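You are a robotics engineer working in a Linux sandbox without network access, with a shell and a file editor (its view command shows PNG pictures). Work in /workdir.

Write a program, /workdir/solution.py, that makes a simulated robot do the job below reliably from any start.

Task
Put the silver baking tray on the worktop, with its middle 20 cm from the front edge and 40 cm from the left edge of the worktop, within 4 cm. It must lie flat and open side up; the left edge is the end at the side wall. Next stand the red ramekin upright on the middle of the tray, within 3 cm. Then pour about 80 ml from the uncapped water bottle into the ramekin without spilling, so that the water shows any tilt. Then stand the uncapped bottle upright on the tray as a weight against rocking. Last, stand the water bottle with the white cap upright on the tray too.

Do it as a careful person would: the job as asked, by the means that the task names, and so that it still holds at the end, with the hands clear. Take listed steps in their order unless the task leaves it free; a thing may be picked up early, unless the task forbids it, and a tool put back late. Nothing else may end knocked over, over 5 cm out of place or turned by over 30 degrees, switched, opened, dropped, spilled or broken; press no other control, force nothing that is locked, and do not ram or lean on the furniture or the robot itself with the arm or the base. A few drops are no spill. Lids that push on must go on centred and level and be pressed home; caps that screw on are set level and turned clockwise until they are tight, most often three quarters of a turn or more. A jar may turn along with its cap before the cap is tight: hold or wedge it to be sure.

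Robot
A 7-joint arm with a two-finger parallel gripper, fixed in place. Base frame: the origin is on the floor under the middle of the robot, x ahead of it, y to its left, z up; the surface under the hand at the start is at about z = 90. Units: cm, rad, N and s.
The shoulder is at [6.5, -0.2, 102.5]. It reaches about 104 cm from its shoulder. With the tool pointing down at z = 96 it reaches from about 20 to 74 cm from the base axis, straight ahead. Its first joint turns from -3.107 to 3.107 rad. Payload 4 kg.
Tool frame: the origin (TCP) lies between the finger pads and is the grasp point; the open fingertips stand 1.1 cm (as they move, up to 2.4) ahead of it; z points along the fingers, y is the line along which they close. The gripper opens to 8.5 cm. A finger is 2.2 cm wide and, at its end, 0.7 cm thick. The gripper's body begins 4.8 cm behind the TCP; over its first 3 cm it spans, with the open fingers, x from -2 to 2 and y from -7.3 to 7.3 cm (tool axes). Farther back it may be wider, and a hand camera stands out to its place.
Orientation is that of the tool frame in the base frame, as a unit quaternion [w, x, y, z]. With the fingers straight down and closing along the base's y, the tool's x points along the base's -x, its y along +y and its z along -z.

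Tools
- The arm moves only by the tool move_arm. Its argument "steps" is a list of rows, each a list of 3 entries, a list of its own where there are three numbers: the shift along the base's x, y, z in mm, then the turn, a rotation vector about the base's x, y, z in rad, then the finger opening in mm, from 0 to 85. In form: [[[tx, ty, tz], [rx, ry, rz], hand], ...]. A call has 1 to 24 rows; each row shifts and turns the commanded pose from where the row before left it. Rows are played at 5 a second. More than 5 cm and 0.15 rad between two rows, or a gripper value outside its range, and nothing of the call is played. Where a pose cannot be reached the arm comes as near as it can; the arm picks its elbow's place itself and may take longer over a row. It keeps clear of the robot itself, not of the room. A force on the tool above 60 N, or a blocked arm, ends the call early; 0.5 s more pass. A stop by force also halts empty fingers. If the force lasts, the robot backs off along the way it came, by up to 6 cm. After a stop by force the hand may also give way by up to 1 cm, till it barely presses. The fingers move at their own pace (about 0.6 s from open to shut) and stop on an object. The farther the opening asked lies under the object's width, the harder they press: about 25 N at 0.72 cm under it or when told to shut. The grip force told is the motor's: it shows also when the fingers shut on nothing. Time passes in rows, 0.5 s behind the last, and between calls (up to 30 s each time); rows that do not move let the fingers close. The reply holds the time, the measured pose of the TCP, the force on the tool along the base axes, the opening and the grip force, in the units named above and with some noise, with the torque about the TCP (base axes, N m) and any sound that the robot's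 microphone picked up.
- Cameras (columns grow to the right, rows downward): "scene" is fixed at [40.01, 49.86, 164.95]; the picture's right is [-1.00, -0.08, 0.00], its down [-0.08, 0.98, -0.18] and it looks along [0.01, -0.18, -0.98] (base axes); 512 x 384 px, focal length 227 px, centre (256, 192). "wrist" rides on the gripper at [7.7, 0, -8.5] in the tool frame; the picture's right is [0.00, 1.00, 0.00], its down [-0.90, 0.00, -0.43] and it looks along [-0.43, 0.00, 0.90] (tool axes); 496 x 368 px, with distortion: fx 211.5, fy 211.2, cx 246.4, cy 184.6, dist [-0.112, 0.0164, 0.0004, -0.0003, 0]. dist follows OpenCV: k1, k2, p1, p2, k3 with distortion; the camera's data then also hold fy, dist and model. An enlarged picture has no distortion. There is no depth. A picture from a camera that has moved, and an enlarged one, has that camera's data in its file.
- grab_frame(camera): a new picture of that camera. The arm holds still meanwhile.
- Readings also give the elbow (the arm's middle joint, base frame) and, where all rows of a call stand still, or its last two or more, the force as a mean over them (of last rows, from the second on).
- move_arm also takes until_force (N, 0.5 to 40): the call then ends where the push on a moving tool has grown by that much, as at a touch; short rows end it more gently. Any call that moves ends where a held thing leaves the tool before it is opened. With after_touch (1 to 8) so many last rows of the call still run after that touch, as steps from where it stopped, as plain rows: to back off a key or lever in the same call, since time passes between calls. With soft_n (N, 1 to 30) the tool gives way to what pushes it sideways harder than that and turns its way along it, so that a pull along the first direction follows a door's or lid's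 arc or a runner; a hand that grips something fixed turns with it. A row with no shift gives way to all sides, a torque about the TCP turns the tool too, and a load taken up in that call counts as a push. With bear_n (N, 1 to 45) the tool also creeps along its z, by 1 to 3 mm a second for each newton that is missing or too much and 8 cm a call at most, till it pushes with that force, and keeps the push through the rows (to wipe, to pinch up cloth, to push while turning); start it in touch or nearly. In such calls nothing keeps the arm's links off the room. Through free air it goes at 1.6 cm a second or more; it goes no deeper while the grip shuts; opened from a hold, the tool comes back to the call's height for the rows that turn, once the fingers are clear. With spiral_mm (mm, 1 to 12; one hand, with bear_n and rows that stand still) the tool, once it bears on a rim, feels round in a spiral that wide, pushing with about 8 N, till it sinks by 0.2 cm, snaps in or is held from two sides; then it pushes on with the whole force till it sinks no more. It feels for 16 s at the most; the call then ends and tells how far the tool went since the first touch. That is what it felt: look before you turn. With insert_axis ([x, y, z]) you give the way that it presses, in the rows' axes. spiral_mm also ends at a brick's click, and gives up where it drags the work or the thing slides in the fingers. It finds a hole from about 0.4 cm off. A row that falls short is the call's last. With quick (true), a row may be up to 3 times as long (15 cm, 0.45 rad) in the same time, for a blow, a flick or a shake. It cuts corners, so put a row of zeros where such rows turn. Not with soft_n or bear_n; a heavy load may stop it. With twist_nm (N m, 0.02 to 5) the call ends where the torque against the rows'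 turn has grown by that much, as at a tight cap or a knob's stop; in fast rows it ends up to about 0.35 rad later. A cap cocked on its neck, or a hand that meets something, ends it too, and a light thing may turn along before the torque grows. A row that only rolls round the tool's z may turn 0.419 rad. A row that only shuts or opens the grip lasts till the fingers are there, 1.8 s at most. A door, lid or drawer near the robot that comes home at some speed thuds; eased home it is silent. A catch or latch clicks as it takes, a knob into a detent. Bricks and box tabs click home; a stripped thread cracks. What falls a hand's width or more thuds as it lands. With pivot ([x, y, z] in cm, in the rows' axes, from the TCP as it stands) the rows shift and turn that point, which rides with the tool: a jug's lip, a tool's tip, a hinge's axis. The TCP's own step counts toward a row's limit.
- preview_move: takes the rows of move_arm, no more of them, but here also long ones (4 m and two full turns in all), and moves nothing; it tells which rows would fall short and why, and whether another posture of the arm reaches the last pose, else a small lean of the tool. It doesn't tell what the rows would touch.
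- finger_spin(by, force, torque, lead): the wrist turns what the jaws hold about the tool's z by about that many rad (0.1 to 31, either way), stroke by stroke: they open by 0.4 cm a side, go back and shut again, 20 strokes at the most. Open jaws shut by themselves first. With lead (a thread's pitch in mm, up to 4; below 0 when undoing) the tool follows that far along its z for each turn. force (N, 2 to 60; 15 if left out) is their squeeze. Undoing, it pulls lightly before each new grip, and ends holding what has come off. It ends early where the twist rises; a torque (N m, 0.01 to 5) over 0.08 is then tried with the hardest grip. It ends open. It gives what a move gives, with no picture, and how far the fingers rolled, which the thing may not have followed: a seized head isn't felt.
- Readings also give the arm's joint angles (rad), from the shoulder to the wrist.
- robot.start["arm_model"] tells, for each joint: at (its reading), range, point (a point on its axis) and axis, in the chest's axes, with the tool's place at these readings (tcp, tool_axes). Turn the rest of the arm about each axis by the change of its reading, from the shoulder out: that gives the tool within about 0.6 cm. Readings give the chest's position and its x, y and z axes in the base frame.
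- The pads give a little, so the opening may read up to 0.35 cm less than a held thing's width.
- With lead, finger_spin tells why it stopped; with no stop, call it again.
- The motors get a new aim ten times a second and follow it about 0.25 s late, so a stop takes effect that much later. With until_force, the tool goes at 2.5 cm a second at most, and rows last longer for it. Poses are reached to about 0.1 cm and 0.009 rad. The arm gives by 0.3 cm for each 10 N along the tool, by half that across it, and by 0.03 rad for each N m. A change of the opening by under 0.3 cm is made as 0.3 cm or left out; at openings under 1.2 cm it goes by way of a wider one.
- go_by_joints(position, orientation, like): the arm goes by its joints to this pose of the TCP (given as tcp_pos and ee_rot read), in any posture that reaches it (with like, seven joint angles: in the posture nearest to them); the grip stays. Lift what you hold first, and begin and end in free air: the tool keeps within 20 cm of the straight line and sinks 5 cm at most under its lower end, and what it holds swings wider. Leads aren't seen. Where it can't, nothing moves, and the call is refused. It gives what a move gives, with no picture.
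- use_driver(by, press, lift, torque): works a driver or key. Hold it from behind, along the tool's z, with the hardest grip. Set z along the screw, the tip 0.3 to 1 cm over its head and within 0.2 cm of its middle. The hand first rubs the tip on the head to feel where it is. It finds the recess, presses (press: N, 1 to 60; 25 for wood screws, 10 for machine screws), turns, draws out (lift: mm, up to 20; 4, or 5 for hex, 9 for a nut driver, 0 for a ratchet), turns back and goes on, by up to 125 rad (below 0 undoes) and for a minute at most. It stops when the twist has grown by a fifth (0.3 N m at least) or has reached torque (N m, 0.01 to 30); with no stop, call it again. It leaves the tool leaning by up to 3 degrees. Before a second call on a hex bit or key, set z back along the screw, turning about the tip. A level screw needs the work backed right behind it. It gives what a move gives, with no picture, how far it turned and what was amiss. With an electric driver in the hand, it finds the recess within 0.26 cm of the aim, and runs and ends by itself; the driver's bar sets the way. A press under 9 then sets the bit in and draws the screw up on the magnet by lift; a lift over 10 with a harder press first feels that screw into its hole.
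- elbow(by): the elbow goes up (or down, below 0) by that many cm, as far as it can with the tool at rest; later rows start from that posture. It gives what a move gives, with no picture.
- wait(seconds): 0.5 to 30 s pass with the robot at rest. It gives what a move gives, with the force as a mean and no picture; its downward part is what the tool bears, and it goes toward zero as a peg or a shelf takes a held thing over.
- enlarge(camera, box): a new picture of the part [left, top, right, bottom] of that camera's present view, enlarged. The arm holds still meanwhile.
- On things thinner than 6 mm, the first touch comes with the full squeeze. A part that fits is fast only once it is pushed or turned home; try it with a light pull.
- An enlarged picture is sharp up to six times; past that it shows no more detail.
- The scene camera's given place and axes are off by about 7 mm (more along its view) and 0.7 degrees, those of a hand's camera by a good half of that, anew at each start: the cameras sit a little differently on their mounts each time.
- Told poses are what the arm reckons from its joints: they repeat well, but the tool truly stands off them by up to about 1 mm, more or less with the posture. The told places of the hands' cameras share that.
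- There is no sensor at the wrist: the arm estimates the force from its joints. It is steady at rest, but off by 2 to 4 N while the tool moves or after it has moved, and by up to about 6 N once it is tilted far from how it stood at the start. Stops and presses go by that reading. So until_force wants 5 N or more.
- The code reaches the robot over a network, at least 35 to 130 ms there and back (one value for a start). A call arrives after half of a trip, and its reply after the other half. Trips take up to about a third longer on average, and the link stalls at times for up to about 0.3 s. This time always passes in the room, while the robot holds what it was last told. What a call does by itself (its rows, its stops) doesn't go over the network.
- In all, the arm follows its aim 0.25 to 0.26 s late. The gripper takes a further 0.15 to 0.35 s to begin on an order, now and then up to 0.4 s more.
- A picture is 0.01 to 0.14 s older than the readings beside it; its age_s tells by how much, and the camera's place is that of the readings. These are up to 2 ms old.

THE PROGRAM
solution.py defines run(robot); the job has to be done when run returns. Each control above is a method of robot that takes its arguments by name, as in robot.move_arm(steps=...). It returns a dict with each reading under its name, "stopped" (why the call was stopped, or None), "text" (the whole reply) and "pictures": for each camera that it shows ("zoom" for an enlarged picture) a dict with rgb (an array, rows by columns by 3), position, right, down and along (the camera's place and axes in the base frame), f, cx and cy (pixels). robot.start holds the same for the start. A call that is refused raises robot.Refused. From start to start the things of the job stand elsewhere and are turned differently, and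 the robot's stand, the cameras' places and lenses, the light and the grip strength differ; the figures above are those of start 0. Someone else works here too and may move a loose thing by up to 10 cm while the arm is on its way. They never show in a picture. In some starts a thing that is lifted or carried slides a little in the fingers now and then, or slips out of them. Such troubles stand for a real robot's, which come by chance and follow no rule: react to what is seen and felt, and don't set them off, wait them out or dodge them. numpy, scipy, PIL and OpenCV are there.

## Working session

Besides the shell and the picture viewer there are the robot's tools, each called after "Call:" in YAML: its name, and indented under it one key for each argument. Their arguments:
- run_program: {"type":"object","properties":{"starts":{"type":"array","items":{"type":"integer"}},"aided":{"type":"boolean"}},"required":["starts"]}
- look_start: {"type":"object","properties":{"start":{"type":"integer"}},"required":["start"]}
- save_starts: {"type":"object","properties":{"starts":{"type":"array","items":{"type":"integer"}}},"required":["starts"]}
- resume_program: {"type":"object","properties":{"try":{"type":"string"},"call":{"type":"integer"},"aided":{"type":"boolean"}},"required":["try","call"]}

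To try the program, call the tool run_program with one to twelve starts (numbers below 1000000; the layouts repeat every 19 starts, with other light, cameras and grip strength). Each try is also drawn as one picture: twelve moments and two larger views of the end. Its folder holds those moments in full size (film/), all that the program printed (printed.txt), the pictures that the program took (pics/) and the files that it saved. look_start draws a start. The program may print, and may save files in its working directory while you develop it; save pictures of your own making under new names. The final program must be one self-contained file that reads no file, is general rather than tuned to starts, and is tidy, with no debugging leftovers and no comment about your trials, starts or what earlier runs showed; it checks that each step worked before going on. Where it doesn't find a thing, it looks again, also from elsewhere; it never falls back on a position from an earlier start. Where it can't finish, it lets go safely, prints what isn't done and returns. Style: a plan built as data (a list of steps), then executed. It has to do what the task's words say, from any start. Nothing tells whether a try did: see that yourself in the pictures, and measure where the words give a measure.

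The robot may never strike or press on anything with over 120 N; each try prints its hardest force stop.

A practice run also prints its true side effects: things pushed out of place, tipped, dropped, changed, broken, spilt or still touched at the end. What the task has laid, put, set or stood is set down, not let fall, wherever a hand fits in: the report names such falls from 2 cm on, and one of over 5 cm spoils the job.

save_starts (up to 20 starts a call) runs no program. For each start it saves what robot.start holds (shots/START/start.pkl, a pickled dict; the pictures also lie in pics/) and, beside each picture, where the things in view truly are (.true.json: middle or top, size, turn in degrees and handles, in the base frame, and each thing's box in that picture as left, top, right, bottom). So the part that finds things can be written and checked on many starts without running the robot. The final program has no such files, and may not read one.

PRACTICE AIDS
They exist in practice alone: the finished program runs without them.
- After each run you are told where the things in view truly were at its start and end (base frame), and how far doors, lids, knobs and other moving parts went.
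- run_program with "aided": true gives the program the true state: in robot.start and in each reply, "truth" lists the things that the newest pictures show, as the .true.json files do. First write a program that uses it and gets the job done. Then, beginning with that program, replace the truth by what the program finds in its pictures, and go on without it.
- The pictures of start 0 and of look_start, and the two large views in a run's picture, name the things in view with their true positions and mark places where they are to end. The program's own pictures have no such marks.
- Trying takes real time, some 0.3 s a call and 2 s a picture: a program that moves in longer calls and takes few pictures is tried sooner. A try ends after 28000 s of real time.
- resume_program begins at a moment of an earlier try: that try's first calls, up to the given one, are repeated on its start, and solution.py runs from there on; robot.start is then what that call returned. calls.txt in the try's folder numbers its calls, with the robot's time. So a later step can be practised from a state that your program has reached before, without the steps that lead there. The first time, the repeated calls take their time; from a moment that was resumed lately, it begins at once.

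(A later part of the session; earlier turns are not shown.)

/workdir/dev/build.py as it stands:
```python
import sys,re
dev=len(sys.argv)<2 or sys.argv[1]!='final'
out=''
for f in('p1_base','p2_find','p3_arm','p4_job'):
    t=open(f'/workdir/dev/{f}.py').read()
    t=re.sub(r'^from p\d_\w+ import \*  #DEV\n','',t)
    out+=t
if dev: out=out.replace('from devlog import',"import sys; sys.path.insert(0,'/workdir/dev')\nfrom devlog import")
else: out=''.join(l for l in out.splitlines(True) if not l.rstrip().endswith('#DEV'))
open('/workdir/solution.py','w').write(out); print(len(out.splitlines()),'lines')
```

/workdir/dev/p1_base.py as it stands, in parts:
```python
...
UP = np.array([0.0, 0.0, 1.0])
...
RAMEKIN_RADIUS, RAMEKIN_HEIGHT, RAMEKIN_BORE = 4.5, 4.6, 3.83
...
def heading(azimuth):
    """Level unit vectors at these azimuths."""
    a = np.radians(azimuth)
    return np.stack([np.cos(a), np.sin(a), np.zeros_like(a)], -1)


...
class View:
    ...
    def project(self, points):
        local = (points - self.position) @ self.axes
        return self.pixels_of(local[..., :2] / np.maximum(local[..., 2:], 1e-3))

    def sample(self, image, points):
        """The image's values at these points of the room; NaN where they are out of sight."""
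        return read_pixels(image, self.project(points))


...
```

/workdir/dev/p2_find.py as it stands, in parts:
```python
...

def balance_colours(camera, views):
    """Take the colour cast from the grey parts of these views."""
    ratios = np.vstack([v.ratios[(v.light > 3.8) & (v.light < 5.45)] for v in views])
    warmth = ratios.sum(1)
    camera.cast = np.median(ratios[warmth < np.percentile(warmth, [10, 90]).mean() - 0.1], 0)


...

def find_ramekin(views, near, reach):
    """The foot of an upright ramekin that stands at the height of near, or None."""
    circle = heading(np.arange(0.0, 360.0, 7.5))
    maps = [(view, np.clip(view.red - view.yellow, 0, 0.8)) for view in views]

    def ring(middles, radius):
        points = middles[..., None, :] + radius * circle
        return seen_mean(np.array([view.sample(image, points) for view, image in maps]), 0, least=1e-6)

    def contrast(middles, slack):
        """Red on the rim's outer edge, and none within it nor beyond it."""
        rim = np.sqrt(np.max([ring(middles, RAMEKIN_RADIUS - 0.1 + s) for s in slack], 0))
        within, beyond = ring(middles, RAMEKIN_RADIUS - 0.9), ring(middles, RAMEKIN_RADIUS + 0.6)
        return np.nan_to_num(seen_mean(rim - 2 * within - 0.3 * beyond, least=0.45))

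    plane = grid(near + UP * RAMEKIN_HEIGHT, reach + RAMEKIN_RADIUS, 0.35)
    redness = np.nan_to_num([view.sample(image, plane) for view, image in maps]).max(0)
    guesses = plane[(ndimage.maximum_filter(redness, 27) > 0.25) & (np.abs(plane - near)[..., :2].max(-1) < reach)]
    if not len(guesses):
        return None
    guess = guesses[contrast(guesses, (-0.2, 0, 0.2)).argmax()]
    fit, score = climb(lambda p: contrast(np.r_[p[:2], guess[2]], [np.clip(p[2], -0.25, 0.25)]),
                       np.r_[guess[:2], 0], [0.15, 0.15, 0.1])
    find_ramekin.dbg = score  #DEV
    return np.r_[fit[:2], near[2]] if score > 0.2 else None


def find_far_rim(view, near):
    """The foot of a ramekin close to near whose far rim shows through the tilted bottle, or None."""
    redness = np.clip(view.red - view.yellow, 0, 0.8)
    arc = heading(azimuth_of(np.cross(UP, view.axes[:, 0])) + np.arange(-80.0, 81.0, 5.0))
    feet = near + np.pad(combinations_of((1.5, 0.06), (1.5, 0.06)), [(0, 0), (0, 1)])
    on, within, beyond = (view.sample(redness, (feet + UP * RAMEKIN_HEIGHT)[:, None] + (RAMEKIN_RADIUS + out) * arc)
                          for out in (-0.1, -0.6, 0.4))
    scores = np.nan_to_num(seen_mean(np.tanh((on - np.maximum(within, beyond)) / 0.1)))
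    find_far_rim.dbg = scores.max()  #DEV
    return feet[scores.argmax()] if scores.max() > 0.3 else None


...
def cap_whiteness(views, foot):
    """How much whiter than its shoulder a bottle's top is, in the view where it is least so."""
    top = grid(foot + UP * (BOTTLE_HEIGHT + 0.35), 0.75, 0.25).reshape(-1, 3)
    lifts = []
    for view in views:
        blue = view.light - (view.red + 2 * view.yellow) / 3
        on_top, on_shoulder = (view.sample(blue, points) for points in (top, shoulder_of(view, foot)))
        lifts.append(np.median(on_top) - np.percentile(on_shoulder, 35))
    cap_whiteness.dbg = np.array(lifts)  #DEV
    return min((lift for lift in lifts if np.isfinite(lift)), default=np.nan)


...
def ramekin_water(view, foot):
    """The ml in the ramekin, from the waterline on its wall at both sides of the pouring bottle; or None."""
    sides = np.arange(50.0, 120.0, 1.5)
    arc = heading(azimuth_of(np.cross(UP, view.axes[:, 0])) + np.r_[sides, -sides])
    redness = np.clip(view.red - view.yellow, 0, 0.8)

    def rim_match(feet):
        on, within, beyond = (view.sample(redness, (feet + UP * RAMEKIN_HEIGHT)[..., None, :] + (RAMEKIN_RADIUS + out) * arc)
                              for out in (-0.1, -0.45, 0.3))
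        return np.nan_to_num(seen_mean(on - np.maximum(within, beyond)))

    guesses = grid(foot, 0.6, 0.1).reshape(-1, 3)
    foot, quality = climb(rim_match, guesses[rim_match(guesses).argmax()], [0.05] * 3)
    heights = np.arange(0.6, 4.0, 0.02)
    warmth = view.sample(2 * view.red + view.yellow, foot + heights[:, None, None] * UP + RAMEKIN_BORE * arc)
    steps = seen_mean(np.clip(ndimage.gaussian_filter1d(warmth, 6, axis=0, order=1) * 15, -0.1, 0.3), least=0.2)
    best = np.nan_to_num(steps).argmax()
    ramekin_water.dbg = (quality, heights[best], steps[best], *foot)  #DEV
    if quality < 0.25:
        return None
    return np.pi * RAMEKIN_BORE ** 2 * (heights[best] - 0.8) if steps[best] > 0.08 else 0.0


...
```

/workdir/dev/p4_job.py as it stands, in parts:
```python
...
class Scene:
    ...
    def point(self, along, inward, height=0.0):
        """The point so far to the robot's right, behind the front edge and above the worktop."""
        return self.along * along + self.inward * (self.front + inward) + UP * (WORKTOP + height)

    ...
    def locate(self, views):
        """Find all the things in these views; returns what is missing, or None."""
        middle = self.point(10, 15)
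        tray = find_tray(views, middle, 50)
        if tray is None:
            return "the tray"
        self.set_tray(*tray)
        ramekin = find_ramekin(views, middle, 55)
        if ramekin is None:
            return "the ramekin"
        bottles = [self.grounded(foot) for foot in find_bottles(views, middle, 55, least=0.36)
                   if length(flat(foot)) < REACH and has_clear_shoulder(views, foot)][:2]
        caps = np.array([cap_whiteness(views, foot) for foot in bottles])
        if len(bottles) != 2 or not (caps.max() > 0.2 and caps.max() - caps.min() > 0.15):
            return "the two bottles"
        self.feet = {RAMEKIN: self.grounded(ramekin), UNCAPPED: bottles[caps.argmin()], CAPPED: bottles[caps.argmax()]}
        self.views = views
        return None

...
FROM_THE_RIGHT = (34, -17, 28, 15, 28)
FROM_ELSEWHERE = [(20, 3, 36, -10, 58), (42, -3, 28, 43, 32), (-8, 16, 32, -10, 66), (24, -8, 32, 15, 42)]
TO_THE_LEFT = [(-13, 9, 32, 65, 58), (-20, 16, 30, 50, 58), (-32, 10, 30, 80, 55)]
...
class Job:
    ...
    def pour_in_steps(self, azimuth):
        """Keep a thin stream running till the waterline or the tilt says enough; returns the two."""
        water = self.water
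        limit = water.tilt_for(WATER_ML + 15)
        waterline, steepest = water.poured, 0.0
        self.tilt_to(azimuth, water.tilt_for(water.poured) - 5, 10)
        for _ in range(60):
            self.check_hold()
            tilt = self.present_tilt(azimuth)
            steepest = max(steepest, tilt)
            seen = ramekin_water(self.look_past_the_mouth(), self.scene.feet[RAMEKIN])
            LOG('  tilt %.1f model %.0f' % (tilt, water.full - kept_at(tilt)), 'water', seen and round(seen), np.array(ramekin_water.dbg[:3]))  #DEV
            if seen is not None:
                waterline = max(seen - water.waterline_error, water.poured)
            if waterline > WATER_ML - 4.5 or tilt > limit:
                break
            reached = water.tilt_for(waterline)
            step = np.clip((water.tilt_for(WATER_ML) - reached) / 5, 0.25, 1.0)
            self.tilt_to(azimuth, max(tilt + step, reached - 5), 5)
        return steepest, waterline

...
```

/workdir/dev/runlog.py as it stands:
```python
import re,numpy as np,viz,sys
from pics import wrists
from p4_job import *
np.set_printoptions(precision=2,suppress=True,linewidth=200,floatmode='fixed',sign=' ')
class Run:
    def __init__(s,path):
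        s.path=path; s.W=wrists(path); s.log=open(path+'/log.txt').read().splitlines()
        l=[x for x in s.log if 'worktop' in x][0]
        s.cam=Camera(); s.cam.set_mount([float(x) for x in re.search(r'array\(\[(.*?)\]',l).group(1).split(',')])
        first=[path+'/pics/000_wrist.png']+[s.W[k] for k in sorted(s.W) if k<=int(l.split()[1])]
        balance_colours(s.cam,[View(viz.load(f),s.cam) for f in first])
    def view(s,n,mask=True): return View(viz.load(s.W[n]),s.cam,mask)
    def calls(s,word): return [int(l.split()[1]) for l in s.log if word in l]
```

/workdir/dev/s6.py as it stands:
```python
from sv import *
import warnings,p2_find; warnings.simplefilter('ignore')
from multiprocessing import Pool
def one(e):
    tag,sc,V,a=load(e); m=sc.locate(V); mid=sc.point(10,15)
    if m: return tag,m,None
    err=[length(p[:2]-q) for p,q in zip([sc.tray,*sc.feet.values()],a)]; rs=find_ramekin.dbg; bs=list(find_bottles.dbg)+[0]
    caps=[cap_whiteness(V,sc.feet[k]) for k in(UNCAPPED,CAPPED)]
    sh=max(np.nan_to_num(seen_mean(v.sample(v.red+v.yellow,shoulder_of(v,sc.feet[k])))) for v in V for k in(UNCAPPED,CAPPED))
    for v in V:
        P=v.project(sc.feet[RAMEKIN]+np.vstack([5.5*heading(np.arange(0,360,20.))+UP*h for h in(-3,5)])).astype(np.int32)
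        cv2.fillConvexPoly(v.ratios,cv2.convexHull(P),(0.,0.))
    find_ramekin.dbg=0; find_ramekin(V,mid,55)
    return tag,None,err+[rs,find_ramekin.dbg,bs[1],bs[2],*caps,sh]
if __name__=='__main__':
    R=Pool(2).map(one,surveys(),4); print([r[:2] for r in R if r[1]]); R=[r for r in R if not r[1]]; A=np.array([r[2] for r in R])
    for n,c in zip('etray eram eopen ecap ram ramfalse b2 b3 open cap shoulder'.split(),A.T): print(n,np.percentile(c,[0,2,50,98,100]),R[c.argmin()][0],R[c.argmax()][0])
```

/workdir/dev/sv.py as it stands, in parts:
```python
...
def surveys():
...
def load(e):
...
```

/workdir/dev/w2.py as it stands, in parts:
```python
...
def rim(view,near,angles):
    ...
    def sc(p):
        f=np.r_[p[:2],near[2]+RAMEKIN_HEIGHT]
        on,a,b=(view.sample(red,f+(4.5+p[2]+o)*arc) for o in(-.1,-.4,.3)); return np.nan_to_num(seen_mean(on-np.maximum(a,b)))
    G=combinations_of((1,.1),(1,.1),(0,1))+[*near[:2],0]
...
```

View /tmp/a.png

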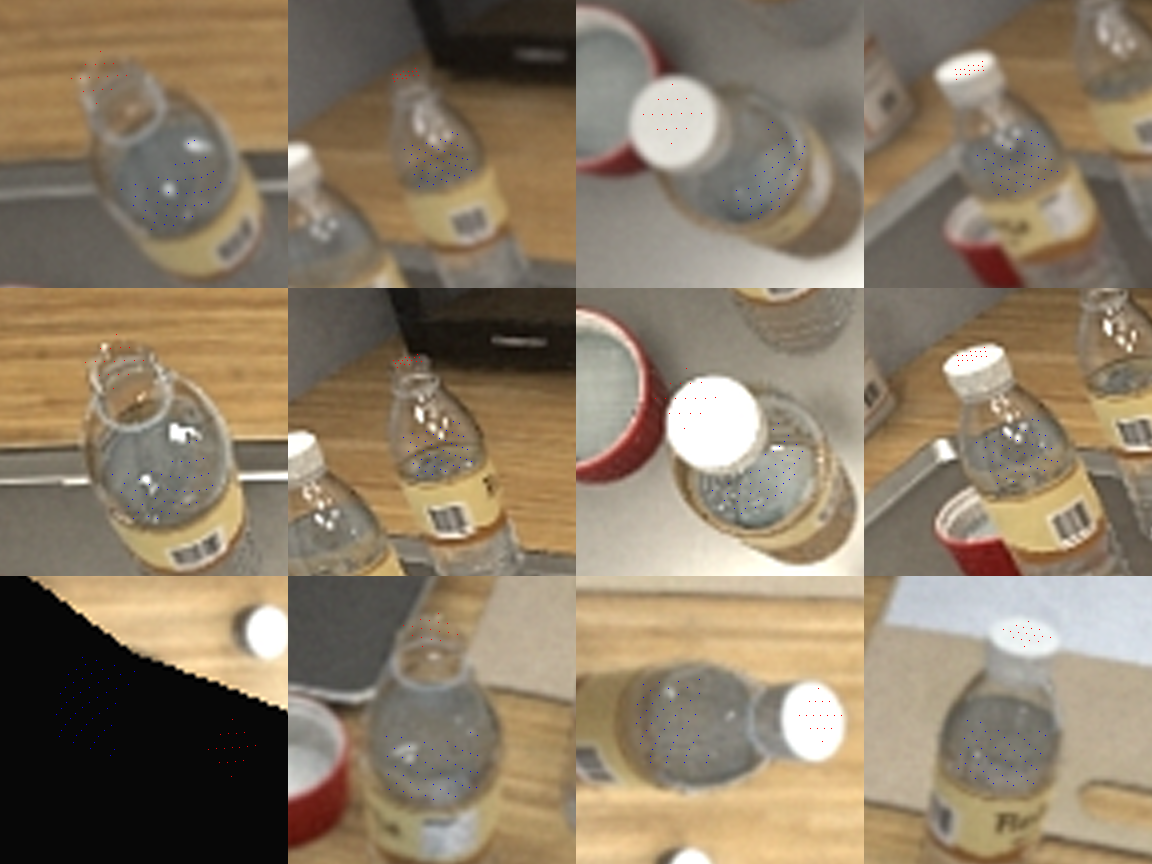

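```bash
cd /workdir/dev; sed -i 's/lifts.append(np.median(on_top) - np.percentile(on_shoulder, 35))/lifts.append(np.percentile(on_top, 65) - np.percentile(on_shoulder, 35))/' p2_find.py
sed -i 's/caps.max() > 0.2 and caps.max() - caps.min() > 0.15/caps.max() > 0.35 and caps.max() - caps.min() > 0.2/' p4_job.py
cat > s8.py <<'E'
from sv import *
import warnings,p2_find; warnings.simplefilter('ignore')
from multiprocessing import Pool
circle = heading(np.arange(0.0, 360.0, 7.5))
def rings(V,f):
    out=[]
    for v in V:
        red=np.clip(v.red-v.yellow,0,.8); m=f+UP*RAMEKIN_HEIGHT
        out.append([[v.sample(im,m+r*circle) for r in(0.5,2,3.6,4.2,4.4,4.6,5.1)] for im in(red,v.red+v.yellow,v.light)])
    return np.array(out)
def one(e):
    tag,sc,V,a=load(e); mid=sc.point(10,15)
    f=find_ramekin(V,mid,55); s=find_ramekin.dbg; T=rings(V,f)
    for v in V:
        P=v.project(f+np.vstack([5.5*heading(np.arange(0,360,20.))+UP*h for h in(-3,5)])).astype(np.int32)
        cv2.fillConvexPoly(v.ratios,cv2.convexHull(P),(0.,0.))
    import inspect
    find_ramekin.dbg=0; g=find_ramekin2(V,mid,55)
    return tag,s,T,find_ramekin2.dbg,rings(V,g),g
import inspect
src=inspect.getsource(find_ramekin).replace('find_ramekin','find_ramekin2').replace('score > 0.2','score > -9'); exec(src)
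if __name__=='__main__':
    R=Pool(2).map(one,surveys(),4); pickle.dump(R,open('/tmp/s8.pkl','wb'))
E
python3 s8.py; python3 - <<'E'
import pickle,numpy as np,warnings; warnings.simplefilter('ignore')
np.set_printoptions(precision=2,suppress=True,linewidth=200)
R=pickle.load(open('/tmp/s8.pkl','rb'))
for nm,k in(('true',2),('false',4)):
    A=np.array([np.nanmean(np.nanmean(r[k],0),-1) for r in R])
    for c,n in enumerate(('redness','warmth','light')):
        print(nm,n); print(np.nanpercentile(A[:,c],[0,10,50,90,100],axis=0))
print([ (r[0],r[5][:2].round(0).tolist(),round(r[3],2)) for r in sorted(R,key=lambda r:-r[3])[:8]])
E
```

```text
true redness
[[0.   0.   0.   0.08 0.12 0.13 0.07]
 [0.   0.   0.01 0.12 0.17 0.16 0.1 ]
 [0.   0.   0.01 0.14 0.21 0.22 0.16]
 [0.   0.   0.06 0.19 0.27 0.31 0.22]
 [0.01 0.01 0.07 0.21 0.29 0.33 0.24]]
true warmth
[[0.   0.   0.05 0.2  0.25 0.3  0.27]
 [0.03 0.04 0.07 0.25 0.34 0.41 0.37]
 [0.07 0.07 0.1  0.27 0.43 0.58 0.63]
 [0.12 0.11 0.15 0.3  0.54 0.72 0.79]
 [0.23 0.19 0.2  0.35 0.59 0.82 0.9 ]]
true light
[[4.76 4.74 4.76 4.75 4.59 4.35 4.19]
 [4.86 4.85 4.89 4.86 4.68 4.47 4.34]
 [5.01 4.98 5.02 5.01 4.79 4.6  4.5 ]
 [5.14 5.12 5.17 5.13 4.89 4.71 4.68]
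 [5.34 5.25 5.3  5.23 4.95 4.83 4.76]]
false redness
[[0.   0.   0.01 0.04 0.05 0.06 0.05]
 [0.01 0.06 0.04 0.08 0.09 0.09 0.07]
 [0.09 0.1  0.07 0.11 0.12 0.12 0.11]
 [0.23 0.16 0.1  0.17 0.17 0.17 0.15]
 [0.39 0.23 0.12 0.2  0.25 0.27 0.19]]
false warmth
[[-0.12 -0.03 -0.    0.01  0.01  0.02  0.04]
 [-0.01  0.02  0.04  0.06  0.06  0.07  0.09]
 [ 0.07  0.1   0.12  0.14  0.15  0.15  0.18]
 [ 0.19  0.21  0.21  0.24  0.24  0.24  0.27]
 [ 0.77  0.7   0.57  0.52  0.5   0.49  0.5 ]]
false light
[[1.91 2.12 2.08 2.09 2.09 2.1  2.15]
 [2.19 2.28 2.31 2.26 2.26 2.27 2.28]
 [2.48 2.54 2.5  2.45 2.44 2.41 2.45]
 [3.26 2.8  2.71 2.64 2.63 2.62 2.64]
 [3.84 3.39 3.02 2.99 2.99 2.99 2.98]]
[('030_start68:25', [74.0, 80.0], np.float64(0.21)), ('set40', [65.0, 72.0], np.float64(0.21)), ('025_start67:112', [65.0, 81.0], np.float64(0.2)), ('028_start60:43', [68.0, 77.0], np.float64(0.2)), ('025_start67:47', [71.0, 71.0], np.float64(0.19)), ('030_start68:145', [77.0, 75.0], np.float64(0.19)), ('set46', [70.0, 78.0], np.float64(0.19)), ('025_start65:11', [75.0, 74.0], np.float64(0.19))]
```

```bash
cd /workdir/dev; python3 - <<'E'
t=open('p2_find.py').read()
t=t.replace('''def balance_colours(''','''def redness(view):
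    """Above 0 on the ramekin's outside; the colours of very dark parts mean nothing."""
    return np.clip(view.red - view.yellow, 0, 0.8) * (cv2.blur(np.nan_to_num(view.light, nan=5), (5, 5)) > 3.2)


def balance_colours(''')
t=t.replace("maps = [(view, np.clip(view.red - view.yellow, 0, 0.8)) for view in views]","maps = [(view, redness(view)) for view in views]")
t=t.replace('''    redness = np.nan_to_num([view.sample(image, plane) for view, image in maps]).max(0)
    guesses = plane[(ndimage.maximum_filter(redness, 27) > 0.25)''','''    reddest = np.nan_to_num([view.sample(image, plane) for view, image in maps]).max(0)
    guesses = plane[(ndimage.maximum_filter(reddest, 27) > 0.25)''')
t=t.replace('''    redness = np.clip(view.red - view.yellow, 0, 0.8)
''','''    red = redness(view)
''').replace("view.sample(redness,","view.sample(red,")
open('p2_find.py','w').write(t)
E
grep -n "redness" p2_find.py; python3 s6.py
```

```text
11:def redness(view):
145:    maps = [(view, redness(view)) for view in views]
171:    red = redness(view)
375:    red = redness(view)
[]
etray [ 0.00  0.00  0.01  0.62  0.82] 028_start60:123 set43
eram [ 0.00  0.00  0.01  0.23  0.30] 030_start67:11 set52
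eopen [ 0.00  0.01  0.09  0.32  0.39] 029_start59:25 set46
ecap [ 0.00  0.00  0.05  1.14  1.72] 029_start59:25 030_start70:188
ram [ 0.22  0.24  0.34  0.42  0.44] 024_start58:43 set49
ramfalse [ 0.00  0.00  0.00  0.13  0.14] 024_start58:11 030_start69:183
b2 [ 0.42  0.46  0.63  0.73  0.76] set40 028_start60:123
b3 [ 0.00  0.00  0.00  0.40  0.42] 024_start58:11 030_start67:11
open [-0.92 -0.86 -0.07  0.30  0.34] 025_start67:112 set54
cap [ 0.62  0.64  0.86  0.94  0.96] 030_start72:203 set46
shoulder [ 0.21  0.23  0.28  0.34  0.35] set40 028_start60:123
```

```bash
cd /workdir/dev; sed -i 's/if score > 0.2 else None/if score > 0.18 else None/' p2_find.py; sed -i 's/FROM_ELSEWHERE = \[(20, 3, 36, -10, 58), (42, -3, 28, 43, 32),/FROM_ELSEWHERE = [(42, -3, 28, 43, 32), (20, 3, 36, -10, 58),/' p4_job.py; grep -n "FROM_ELSEWHERE =" p4_job.py; cd ..; python3 dev/build.py
```

```text
184:FROM_ELSEWHERE = [(42, -3, 28, 43, 32), (20, 3, 36, -10, 58), (-8, 16, 32, -10, 66), (24, -8, 32, 15, 42)]
1514 lines
```

Call:
run_program:
  starts: [71]
  aided: true

```text
start 71: the program ran to its end; ended at 268 s after 188 calls; force stops 0; side effects: none; picture: runs/033_start71/film.png
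truly, at the start (base frame, cm): baking tray middle [50.2, 50.2, 90.9], turned -45.0 degrees; worktop end top [31.8, 57.3, 90.0], turned -45.0 degrees; ramekin middle [38.9, 23.8, 92.3], turned 14.0 degrees; baking sheet top [50.2, 50.2, 90.4], turned -45.0 degrees; water bottle middle [46.8, 16.0, 99.6], turned 126.0 degrees; water bottle middle [61.8, 21.1, 99.6], turned -45.0 degrees; dial middle [-0.7, 67.2, 94.8], turned to 0.0 degrees (shut 0.0, open 355.0); kitchen timer middle [-0.7, 67.2, 91.7], turned -30.0 degrees
truly, at the end (base frame, cm): baking tray middle [27.4, 53.4, 90.9], turned -45.0 degrees; worktop end top [31.8, 57.3, 90.0], turned -45.0 degrees; ramekin middle [27.4, 53.2, 92.7], turned 16.0 degrees; baking sheet top [27.4, 53.4, 90.4], turned -45.0 degrees; water bottle middle [39.9, 49.3, 100.0], turned 155.0 degrees; water bottle middle [31.8, 40.4, 100.0], turned -15.0 degrees; bottle cap middle [31.8, 40.4, 109.3], turned -15.0 degrees; dial middle [-0.7, 67.2, 94.8], turned to 0.0 degrees (shut 0.0, open 355.0); kitchen timer middle [-0.7, 67.2, 91.7], turned -30.0 degrees
truly, parts that move: dial turns from 0 (shut) to 355 (open) degrees: 0 at the start, 0 to 0 on the way, 0 at the end; top tool unit drawer slides from 0 (shut) to 475 (open) mm: 0 at the start, 0 to 0 on the way, 0 at the end; microwave timer dial turns from 0 (shut) to 300 (open) degrees: 0 at the start, 0 to 0 on the way, 0 at the end; microwave power dial turns from 0 (shut) to 180 (open) degrees: 180 at the start, 180 to 180 on the way, 180 at the end
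poured: tilt 80.1 gives 81, waterline 77, bottle 77
```

```bash
cd /workdir; grep -v "true-est\| hold " runs/033_start71/log.txt | cut -c1-150
```

```text
   20   7 worktop [-14.64  67.54  90.  ] 44.97404598456399 (177, np.float64(0.05104977485654061), array([-0.56,  0.09, -0.8 , -0.1 , -0.07, -0.11]))
   33  11 survey 2 tray [50.22 50.15] -45.0 [38.92 23.91] [46.78 16.22] [61.93 21.23] [0.78 0.59] 0.29
   33  11 put the tray in its place
   39  13   confirm tray [-0.07 -0.02  0.  ] 0.996744228811825
   39  13   chose slide the tray 0.73
   47  17   pinch 1.13
   62  24   true move baking tray [50.2 50.2 90.9] -> [27.4 53.4 90.9] tilt 0 tcp [ 30.    27.1  127.01]
   70  26 survey 2 tray [27.43 53.28] -44.8 [38.92 23.79] [46.8  16.21] [61.95 21.22] [0.78 0.59] 0.28
   70  26 stand the ramekin on the middle of the tray
   70  26   chose grip the ramekin 1.00
   75  28   confirm ramekin [-0.1   0.17  0.  ] 0.4084191846500092
   77  30   confirm ramekin [ 0.03 -0.08  0.  ] 0.5554911801491931
   78  32   confirm ramekin [ 0.03 -0.05  0.  ] 0.6525445731522924
   84  35   pinch 0.67
   84  36   confirm ramekin [ 0.06 -0.03  0.  ] 0.5597060946571493
   85  37   chose set down the ramekin 0.33
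   94  40   set down 6 [0.09 0.   0.16] [0.6, 1.1, -1.1]
  104  45   true move ramekin [38.9 23.8 92.3] -> [27.4 53.2 92.7] tilt 0 tcp [ 30.    27.11 126.99]
  112  47 survey 2 tray [27.45 53.26] -44.9 [27.39 53.64] [46.76 16.24] [61.94 21.24] [0.79 0.59] 0.29
  112  47 pour 80 ml into the ramekin
  112  47   chose grip the uncapped bottle 1.00
  114  49   confirm uncapped bottle [-0.17 -0.    0.  ] 0.5891788011243749
  117  51   confirm uncapped bottle [ 0.2  -0.04  0.  ] 0.6656281151101112
  118  53   confirm uncapped bottle [-0.   -0.12  0.  ] 0.6688146307763511
  119  55   confirm uncapped bottle [ 0.02 -0.05  0.  ] 0.6651728546419563
  120  57   pin 0.78 [ 0.16  0.44 -0.  ]
  122  59   pin 0.78 [ 0.08  0.36 -0.04]
  124  61   pin 0.76 [ 0.08  0.22 -0.03]
  127  62   grip 57.0 6.0 10.4
  130  64   grip 55.0 5.93 15.3
  130  65   pin 0.81 [-0.03  0.31 -0.05]
  134  69   level 14.58 399 ml 218/25
  134  69   chose pour 1.00
  144  79   ramekin [-0.12 -0.36  0.  ] 0.65
  147  82   tilt 67.1 model -20 water 0.0 [0.79 0.92 0.01]
  149  85   tilt 68.3 model -16 water 0.0 [0.79 0.88 0.01]
  150  88   tilt 69.4 model -12 water 0.0 [0.79 0.82 0.01]
  151  91   tilt 70.4 model -8 water 0.0 [0.8  0.86 0.01]
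  152  94   tilt 71.0 model -5 water 0.0 [0.8  0.82 0.01]
  154  97   tilt 72.0 model 1 water 0.0 [0.8  0.98 0.02]
  155 100   tilt 73.1 model 7 water 0.0 [0.8  0.86 0.02]
  156 103   tilt 74.2 model 14 water 0.0 [0.8  1.12 0.03]
  157 106   tilt 75.2 model 22 water 0.0 [0.8  1.08 0.06]
  158 109   tilt 76.2 model 31 water 22 [0.8  1.28 0.09]
  159 112   tilt 77.3 model 42 water 0.0 [0.8  1.58 0.08]
  161 115   tilt 78.0 model 50 water 38 [0.8  1.62 0.09]
  162 118   tilt 78.6 model 58 water 50 [0.8  1.88 0.14]
  163 121   tilt 79.1 model 65 water 53 [0.8  1.96 0.13]
  164 124   tilt 79.6 model 72 water 70 [0.8  2.32 0.15]
  165 127   tilt 79.6 model 73 water 74 [0.8  2.4  0.15]
  166 130   tilt 80.1 model 81 water 77 [0.8  2.48 0.14]
  176 135   level 11.76 322 ml 189/37
  176 135 poured: tilt 80.1 gives 81, waterline 77, bottle 77
  176 135 stand the uncapped bottle on the tray
  176 135   chose set down the uncapped bottle 1.00
  184 140   set down 6 [ 0.04 -0.06  0.06] [-0.2, 0.1, -0.3]
  196 145   true move water bottle [ 39.8  49.4 103.6] -> [ 39.9  49.3 100. ] tilt 0 tcp [ 29.95  27.14 127.  ]
  203 147 survey 2 tray [27.46 53.3 ] -44.8 [27.41 53.64] [39.75 49.95] [61.91 21.18] [0.78 0.74] 0.30
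  203 147 stand the capped bottle on the tray
  203 147   chose grip the capped bottle 1.00
  206 149   confirm capped bottle [-0.13  0.01  0.  ] 0.6751005986909693
  208 151   confirm capped bottle [-0.11  0.13  0.  ] 0.8130767536289181
  210 153   confirm capped bottle [0.07 0.   0.  ] 0.8138487408995105
  211 155   confirm capped bottle [ 0.   -0.09  0.  ] 0.8121653006199783
  212 157   pin 0.73 [0.03 0.28 0.05]
  214 159   pin 0.74 [0.02 0.11 0.03]
  216 161   pin 0.71 [0.02 0.14 0.01]
  219 162   grip 57.0 6.0 10.4
  222 164   grip 55.0 5.95 14.4
  226 166   grip 54.1 5.93 17.0
  226 167   pin 0.73 [ 0.03  0.18 -0.02]
  228 169   chose set down the capped bottle 1.00
  240 178   set down 6 [-0.02 -0.03  0.03] [-1.2, 0.0, -1.5]
  253 183   true move water bottle [ 31.8  40.5 103.7] -> [ 31.8  40.4 100. ] tilt 0 tcp [ 30.06  27.09 126.95]
  261 185 survey 2 tray [27.46 53.3 ] -45.0 [27.45 53.56] [39.67 49.95] [31.88 40.82] [0.78 0.73] 0.30
```

View /workdir/runs/033_start71/film.png

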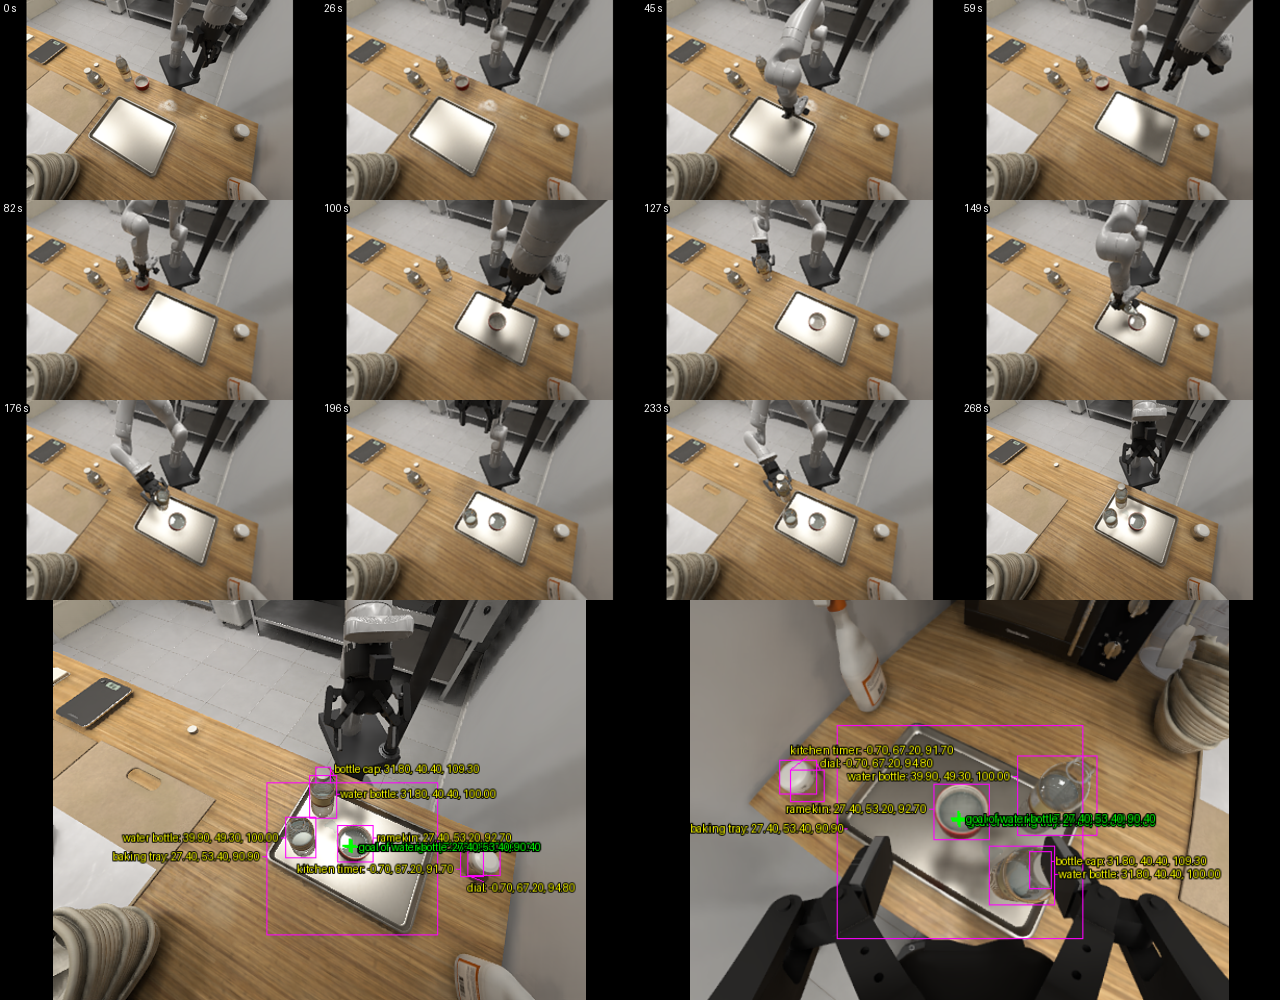

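```bash
cd /workdir; python3 - <<'E'
t=open('dev/p4_job.py').read()
t=t.replace('''            if seen is not None:
                waterline = max(seen - water.waterline_error, water.poured)''','''            if seen is not None:
                waterline = max(seen - water.waterline_error, water.poured)''')
open('dev/p4_job.py','w').write(t)
t=open('dev/p2_find.py').read()
t=t.replace('''    if quality < 0.25:
        return None
    return np.pi * RAMEKIN_BORE ** 2 * (heights[best] - 0.8) if steps[best] > 0.08 else 0.0''','''    return np.pi * RAMEKIN_BORE ** 2 * (heights[best] - 0.8) if quality > 0.25 and steps[best] > 0.08 else None''')
open('dev/p2_find.py','w').write(t)
E
python3 dev/build.py
```

```text
1512 lines
```

Call:
run_program:
  starts: [1001,20002,300003,400004,555555,777777,900009,123]
  aided: true

```text
start 1001: the program ran to its end; ended at 278 s after 195 calls; force stops 0; side effects: none; picture: runs/034_start1001/film.png
truly, at the start (base frame, cm): baking tray middle [36.7, 51.4, 90.9], turned -46.0 degrees; worktop end top [24.7, 57.3, 90.0], turned -45.0 degrees; ramekin middle [33.2, 26.2, 92.3], turned -45.0 degrees; baking sheet top [36.7, 51.4, 90.4], turned -46.0 degrees; water bottle middle [46.5, 20.2, 99.6], turned 101.0 degrees; water bottle middle [60.9, 12.7, 99.6], turned -123.0 degrees; bottle cap middle [60.9, 12.7, 108.9], turned -123.0 degrees; bottle cap middle [58.7, -2.1, 90.7], turned -45.0 degrees
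truly, at the end (base frame, cm): baking tray middle [20.5, 52.8, 90.9], turned -45.0 degrees; worktop end top [24.7, 57.3, 90.0], turned -45.0 degrees; ramekin middle [20.7, 52.2, 92.7], turned -45.0 degrees; baking sheet top [20.5, 52.8, 90.4], turned -45.0 degrees; water bottle middle [32.8, 48.4, 100.0], turned 127.0 degrees; water bottle middle [24.7, 39.6, 100.0], turned -69.0 degrees; bottle cap middle [24.7, 39.6, 109.3], turned -69.0 degrees; dial middle [-7.8, 67.2, 94.8], turned to 0.0 degrees (shut 0.0, open 355.0)
truly, parts that move: dial turns from 0 (shut) to 355 (open) degrees: 0 at the start, 0 to 0 on the way, 0 at the end; top tool unit drawer slides from 0 (shut) to 475 (open) mm: 0 at the start, 0 to 0 on the way, 0 at the end
Skipped a view: the arm found no way there (it found no way there; nothing moved)
poured: tilt 80.3 gives 83, waterline 78, bottle 82

start 20002: the program ran to its end; ended at 270 s after 189 calls; force stops 0; side effects: none; picture: runs/034_start20002/film.png
truly, at the start (base frame, cm): baking tray middle [50.2, 50.2, 90.9], turned -45.0 degrees; worktop end top [31.8, 57.3, 90.0], turned -45.0 degrees; ramekin middle [38.9, 23.8, 92.3], turned 14.0 degrees; baking sheet top [50.2, 50.2, 90.4], turned -45.0 degrees; water bottle middle [46.8, 16.0, 99.6], turned 126.0 degrees; water bottle middle [61.8, 21.1, 99.6], turned -45.0 degrees; bottle cap middle [61.8, 21.1, 108.9], turned -45.0 degrees; bottle cap middle [65.8, -2.1, 90.7], turned -45.0 degrees
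truly, at the end (base frame, cm): baking tray middle [27.7, 53.2, 90.9], turned -45.0 degrees; worktop end top [31.8, 57.3, 90.0], turned -45.0 degrees; ramekin middle [27.6, 52.9, 92.7], turned 15.0 degrees; baking sheet top [27.7, 53.2, 90.4], turned -45.0 degrees; water bottle middle [40.2, 49.0, 100.0], turned 151.0 degrees; water bottle middle [32.1, 40.2, 100.0], turned -12.0 degrees; bottle cap middle [32.1, 40.2, 109.3], turned -12.0 degrees; dial middle [-0.7, 67.2, 94.8], turned to 0.0 degrees (shut 0.0, open 355.0); kitchen timer middle [-0.7, 67.2, 91.7], turned -30.0 degrees
truly, parts that move: dial turns from 0 (shut) to 355 (open) degrees: 0 at the start, 0 to 0 on the way, 0 at the end; top tool unit drawer slides from 0 (shut) to 475 (open) mm: 0 at the start, 0 to 0 on the way, 0 at the end; microwave timer dial turns from 0 (shut) to 300 (open) degrees: 0 at the start, 0 to 0 on the way, 0 at the end; microwave power dial turns from 0 (shut) to 180 (open) degrees: 180 at the start, 180 to 180 on the way, 180 at the end
poured: tilt 80.5 gives 86, waterline 76, bottle 82

start 300003: the program ran to its end; ended at 289 s after 204 calls; force stops 0; side effects: none; picture: runs/034_start300003/film.png
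truly, at the start (base frame, cm): baking tray middle [49.9, 48.9, 90.9], turned 136.0 degrees; worktop end top [28.3, 53.7, 90.0], turned -45.0 degrees; ramekin middle [40.4, 22.1, 92.3], turned -133.0 degrees; baking sheet top [49.9, 48.9, 90.4], turned 136.0 degrees; water bottle middle [46.9, 11.4, 99.6], turned -117.0 degrees; water bottle middle [58.8, 9.3, 99.6], turned -175.0 degrees; dial middle [-4.2, 63.6, 94.8], turned to 0.0 degrees (shut 0.0, open 355.0); kitchen timer middle [-4.2, 63.6, 91.7], turned -30.0 degrees
truly, at the end (base frame, cm): baking tray middle [24.2, 49.6, 90.9], turned 135.0 degrees; worktop end top [28.3, 53.7, 90.0], turned -45.0 degrees; ramekin middle [24.1, 49.4, 92.7], turned -132.0 degrees; baking sheet top [24.2, 49.6, 90.4], turned 135.0 degrees; water bottle middle [36.5, 45.3, 100.0], turned -87.0 degrees; water bottle middle [28.4, 36.5, 100.0], turned -126.0 degrees; bottle cap middle [28.4, 36.5, 109.3], turned -126.0 degrees; dial middle [-4.2, 63.6, 94.8], turned to 0.0 degrees (shut 0.0, open 355.0); kitchen timer middle [-4.2, 63.6, 91.7], turned -30.0 degrees
truly, parts that move: dial turns from 0 (shut) to 355 (open) degrees: 0 at the start, 0 to 0 on the way, 0 at the end; spray bottle trigger turns from 0 (shut) to 20 (open) degrees: -0 at the start, -0 to -0 on the way, -0 at the end; top tool unit drawer slides from 0 (shut) to 475 (open) mm: 0 at the start, 0 to 0 on the way, 0 at the end; microwave timer dial turns from 0 (shut) to 300 (open) degrees: 0 at the start, 0 to 0 on the way, 0 at the end; microwave power dial turns from 0 (shut) to 180 (open) degrees: 180 at the start, 180 to 180 on the way, 180 at the end
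poured: tilt 80.7 gives 90, waterline 88, bottle 88

start 400004: the program ran to its end; ended at 293 s after 201 calls; force stops 0; side effects: none; picture: runs/034_start400004/film.png
truly, at the start (base frame, cm): baking tray middle [43.1, 43.2, 90.9], turned -45.0 degrees; worktop end top [24.7, 50.2, 90.0], turned -45.0 degrees; ramekin middle [28.7, 14.7, 92.3], turned -132.0 degrees; baking sheet top [43.1, 43.2, 90.4], turned -45.0 degrees; water bottle middle [46.9, 4.8, 99.6], turned 145.0 degrees; water bottle middle [55.6, -0.9, 99.6], turned -146.0 degrees; bottle cap middle [55.6, -0.9, 108.9], turned -146.0 degrees; bottle cap middle [58.7, -9.2, 90.7], turned -45.0 degrees
truly, at the end (base frame, cm): baking tray middle [20.8, 45.8, 90.9], turned -46.0 degrees; worktop end top [24.7, 50.2, 90.0], turned -45.0 degrees; ramekin middle [21.0, 45.5, 92.7], turned -126.0 degrees; baking sheet top [20.8, 45.8, 90.4], turned -46.0 degrees; water bottle middle [33.3, 41.4, 100.0], turned -170.0 degrees; water bottle middle [25.0, 32.7, 100.0], turned -86.0 degrees; bottle cap middle [25.0, 32.7, 109.3], turned -86.0 degrees; dial middle [-7.8, 60.1, 94.8], turned to 0.0 degrees (shut 0.0, open 355.0)
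truly, parts that move: dial turns from 0 (shut) to 355 (open) degrees: 0 at the start, 0 to 0 on the way, 0 at the end; top tool unit drawer slides from 0 (shut) to 475 (open) mm: 0 at the start, 0 to 0 on the way, 0 at the end; microwave timer dial turns from 0 (shut) to 300 (open) degrees: 0 at the start, 0 to 0 on the way, 0 at the end; second tool unit drawer slides from 0 (shut) to 475 (open) mm: 0 at the start, 0 to 0 on the way, 0 at the end
poured: tilt 80.0 gives 75, waterline 85, bottle 82

start 555555: the program ran to its end; ended at 272 s after 195 calls; force stops 0; side effects: none; picture: runs/034_start555555/film.png
truly, at the start (base frame, cm): baking tray middle [50.2, 50.2, 90.9], turned -45.0 degrees; worktop end top [31.8, 57.3, 90.0], turned -45.0 degrees; ramekin middle [38.9, 23.8, 92.3], turned 14.0 degrees; baking sheet top [50.2, 50.2, 90.4], turned -45.0 degrees; water bottle middle [46.8, 16.0, 99.6], turned 126.0 degrees; water bottle middle [61.8, 21.1, 99.6], turned -45.0 degrees; bottle cap middle [61.8, 21.1, 108.9], turned -45.0 degrees
truly, at the end (base frame, cm): baking tray middle [27.5, 53.3, 90.9], turned -45.0 degrees; worktop end top [31.8, 57.3, 90.0], turned -45.0 degrees; ramekin middle [27.5, 53.1, 92.7], turned 13.0 degrees; baking sheet top [27.5, 53.3, 90.4], turned -45.0 degrees; water bottle middle [39.7, 49.1, 100.0], turned 155.0 degrees; water bottle middle [32.0, 40.3, 100.0], turned -12.0 degrees; bottle cap middle [32.0, 40.3, 109.3], turned -12.0 degrees; dial middle [-0.7, 67.2, 94.8], turned to 0.0 degrees (shut 0.0, open 355.0); kitchen timer middle [-0.7, 67.2, 91.7], turned -30.0 degrees
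truly, parts that move: dial turns from 0 (shut) to 355 (open) degrees: 0 at the start, 0 to 0 on the way, 0 at the end; top tool unit drawer slides from 0 (shut) to 475 (open) mm: 0 at the start, 0 to 0 on the way, 0 at the end; microwave timer dial turns from 0 (shut) to 300 (open) degrees: 0 at the start, 0 to 0 on the way, 0 at the end; microwave power dial turns from 0 (shut) to 180 (open) degrees: 180 at the start, 180 to 180 on the way, 180 at the end
! slip 0.74 [-0.09  0.18  2.3 ]
poured: tilt 80.5 gives 87, waterline 82, bottle 83

start 777777: the program ran to its end; ended at 287 s after 195 calls; force stops 0; side effects: none; picture: runs/034_start777777/film.png
truly, at the start (base frame, cm): baking tray middle [49.8, 48.9, 90.9], turned 136.0 degrees; worktop end top [28.3, 53.8, 90.0], turned -45.0 degrees; ramekin middle [40.4, 22.1, 92.3], turned -133.0 degrees; baking sheet top [49.8, 48.9, 90.4], turned 136.0 degrees; water bottle middle [46.9, 11.4, 99.6], turned -117.0 degrees; water bottle middle [58.8, 9.3, 99.6], turned -175.0 degrees; bottle cap middle [58.8, 9.3, 108.9], turned -175.0 degrees
truly, at the end (base frame, cm): baking tray middle [23.9, 49.5, 90.9], turned 136.0 degrees; worktop end top [28.3, 53.8, 90.0], turned -45.0 degrees; ramekin middle [23.9, 49.2, 92.7], turned -131.0 degrees; baking sheet top [23.9, 49.5, 90.4], turned 136.0 degrees; water bottle middle [36.2, 45.5, 100.0], turned -86.0 degrees; water bottle middle [28.2, 36.6, 100.0], turned -126.0 degrees; bottle cap middle [28.2, 36.6, 109.3], turned -126.0 degrees; dial middle [-4.3, 63.6, 94.8], turned to 0.0 degrees (shut 0.0, open 355.0); kitchen timer middle [-4.3, 63.6, 91.7], turned -30.0 degrees
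truly, parts that move: dial turns from 0 (shut) to 355 (open) degrees: 0 at the start, 0 to 0 on the way, 0 at the end; spray bottle trigger turns from 0 (shut) to 20 (open) degrees: -0 at the start, -0 to -0 on the way, -0 at the end; top tool unit drawer slides from 0 (shut) to 475 (open) mm: 0 at the start, 0 to 0 on the way, 0 at the end; microwave timer dial turns from 0 (shut) to 300 (open) degrees: 0 at the start, 0 to 0 on the way, 0 at the end
poured: tilt 80.4 gives 86, waterline 80, bottle 80
! survey misses the two bottles

start 900009: the program ran to its end; ended at 278 s after 193 calls; force stops 0; side effects: none; picture: runs/034_start900009/film.png
truly, at the start (base frame, cm): baking tray middle [50.2, 43.2, 90.9], turned -45.0 degrees; worktop end top [31.8, 50.2, 90.0], turned -45.0 degrees; ramekin middle [42.0, 18.3, 92.3], turned -150.0 degrees; baking sheet top [50.2, 43.2, 90.4], turned -45.0 degrees; water bottle middle [46.0, 4.8, 99.6], turned -112.0 degrees; water bottle middle [59.1, 14.2, 99.6], turned 10.0 degrees; bottle cap middle [59.1, 14.2, 108.9], turned 10.0 degrees; bottle cap middle [65.8, -9.2, 90.7], turned -45.0 degrees
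truly, at the end (base frame, cm): baking tray middle [27.4, 45.8, 90.9], turned -45.0 degrees; worktop end top [31.8, 50.2, 90.0], turned -45.0 degrees; ramekin middle [27.3, 45.2, 92.7], turned -154.0 degrees; baking sheet top [27.4, 45.8, 90.4], turned -45.0 degrees; water bottle middle [39.7, 41.4, 100.0], turned -80.0 degrees; water bottle middle [31.7, 32.5, 100.0], turned 50.0 degrees; bottle cap middle [31.7, 32.5, 109.3], turned 50.0 degrees; dial middle [-0.7, 60.1, 94.8], turned to 0.0 degrees (shut 0.0, open 355.0)
truly, parts that move: dial turns from 0 (shut) to 355 (open) degrees: 0 at the start, 0 to 0 on the way, 0 at the end; top tool unit drawer slides from 0 (shut) to 475 (open) mm: 0 at the start, 0 to 0 on the way, 0 at the end; microwave timer dial turns from 0 (shut) to 300 (open) degrees: 0 at the start, 0 to 0 on the way, 0 at the end
poured: tilt 79.8 gives 76, waterline 77, bottle 77

start 123: the program ran to its end; ended at 278 s after 199 calls; force stops 0; side effects: none; picture: runs/034_start123/film.png
truly, at the start (base frame, cm): baking tray middle [46.7, 46.7, 90.9], turned -45.0 degrees; worktop end top [28.3, 53.8, 90.0], turned -45.0 degrees; ramekin middle [34.3, 22.1, 92.3], turned -103.0 degrees; baking sheet top [46.7, 46.7, 90.4], turned -45.0 degrees; water bottle middle [48.9, 7.1, 99.6], turned -180.0 degrees; water bottle middle [67.6, 3.3, 99.6], turned 178.0 degrees; bottle cap middle [67.6, 3.3, 108.9], turned 178.0 degrees; bottle cap middle [62.2, -5.6, 90.7], turned -45.0 degrees
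truly, at the end (base frame, cm): baking tray middle [23.9, 49.4, 90.9], turned -44.0 degrees; worktop end top [28.3, 53.8, 90.0], turned -45.0 degrees; ramekin middle [24.0, 48.9, 92.7], turned -103.0 degrees; baking sheet top [23.9, 49.4, 90.4], turned -44.0 degrees; water bottle middle [36.1, 45.3, 100.0], turned -136.0 degrees; water bottle middle [28.1, 36.3, 100.0], turned -118.0 degrees; bottle cap middle [28.1, 36.3, 109.3], turned -118.0 degrees; dial middle [-4.3, 63.6, 94.8], turned to 0.0 degrees (shut 0.0, open 355.0); kitchen timer middle [-4.3, 63.6, 91.7], turned -30.0 degrees
truly, parts that move: dial turns from 0 (shut) to 355 (open) degrees: 0 at the start, 0 to 0 on the way, 0 at the end; top tool unit drawer slides from 0 (shut) to 475 (open) mm: 0 at the start, 0 to 0 on the way, 0 at the end; microwave timer dial turns from 0 (shut) to 300 (open) degrees: 0 at the start, 0 to 0 on the way, 0 at the end
poured: tilt 80.7 gives 91, waterline 80, bottle 83
! slip 0.78 [-0.69  0.02 -0.93]
```

```bash
cd /workdir; for r in runs/034_*; do echo $r; grep -h " level \|misses\|trouble\|true move.*tilt [1-9]" $r/log.txt | cut -c1-140; done; ls runs/034_start123; ls runs/034_start123/pics | tail -3; python3 - <<'E'
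import glob,cv2,numpy as np
ims=[]
for r in sorted(glob.glob('/workdir/runs/034_*')):
    f=sorted(glob.glob(r+'/pics/*zoom*.png'))[-1]; im=cv2.resize(cv2.imread(f),(320,320)); cv2.putText(im,r.split('start')[1],(4,18),0,.6,(0,255,255),2); ims.append(im)
cv2.imwrite('/tmp/a.png',np.vstack([np.hstack(ims[:4]),np.hstack(ims[4:])]))
E
```

```text
runs/034_start1001
  136  70   level 14.56 399 ml 321/3
  183 139   level 11.58 317 ml 204/58
runs/034_start123
  139  71   level 14.64 401 ml 262/23
  183 144   level 11.60 318 ml 242/46
runs/034_start20002
  137  69   level 14.56 399 ml 318/21
  182 138   level 11.56 317 ml 232/38
runs/034_start300003
  145  73   level 14.60 400 ml 277/15
  189 145   level 11.40 312 ml 222/33
runs/034_start400004
  148  71   level 14.42 395 ml 13/8
  194 144   level 11.46 314 ml 225/45
runs/034_start555555
  134  69   level 14.62 400 ml 268/32
  181 144   level 11.60 318 ml 211/68
runs/034_start777777
  140  69   level 14.62 400 ml 262/15
  188 138   level 11.68 320 ml 252/76
  216 150 ! survey misses the two bottles
runs/034_start900009
  141  71   level 14.60 400 ml 251/44
  184 140   level 11.78 323 ml 240/67
calls.txt
film
film.png
held.pkl
log.txt
pics
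printed.txt
solution.py
228_wrist.png
229_zoom.json
229_zoom.png
```

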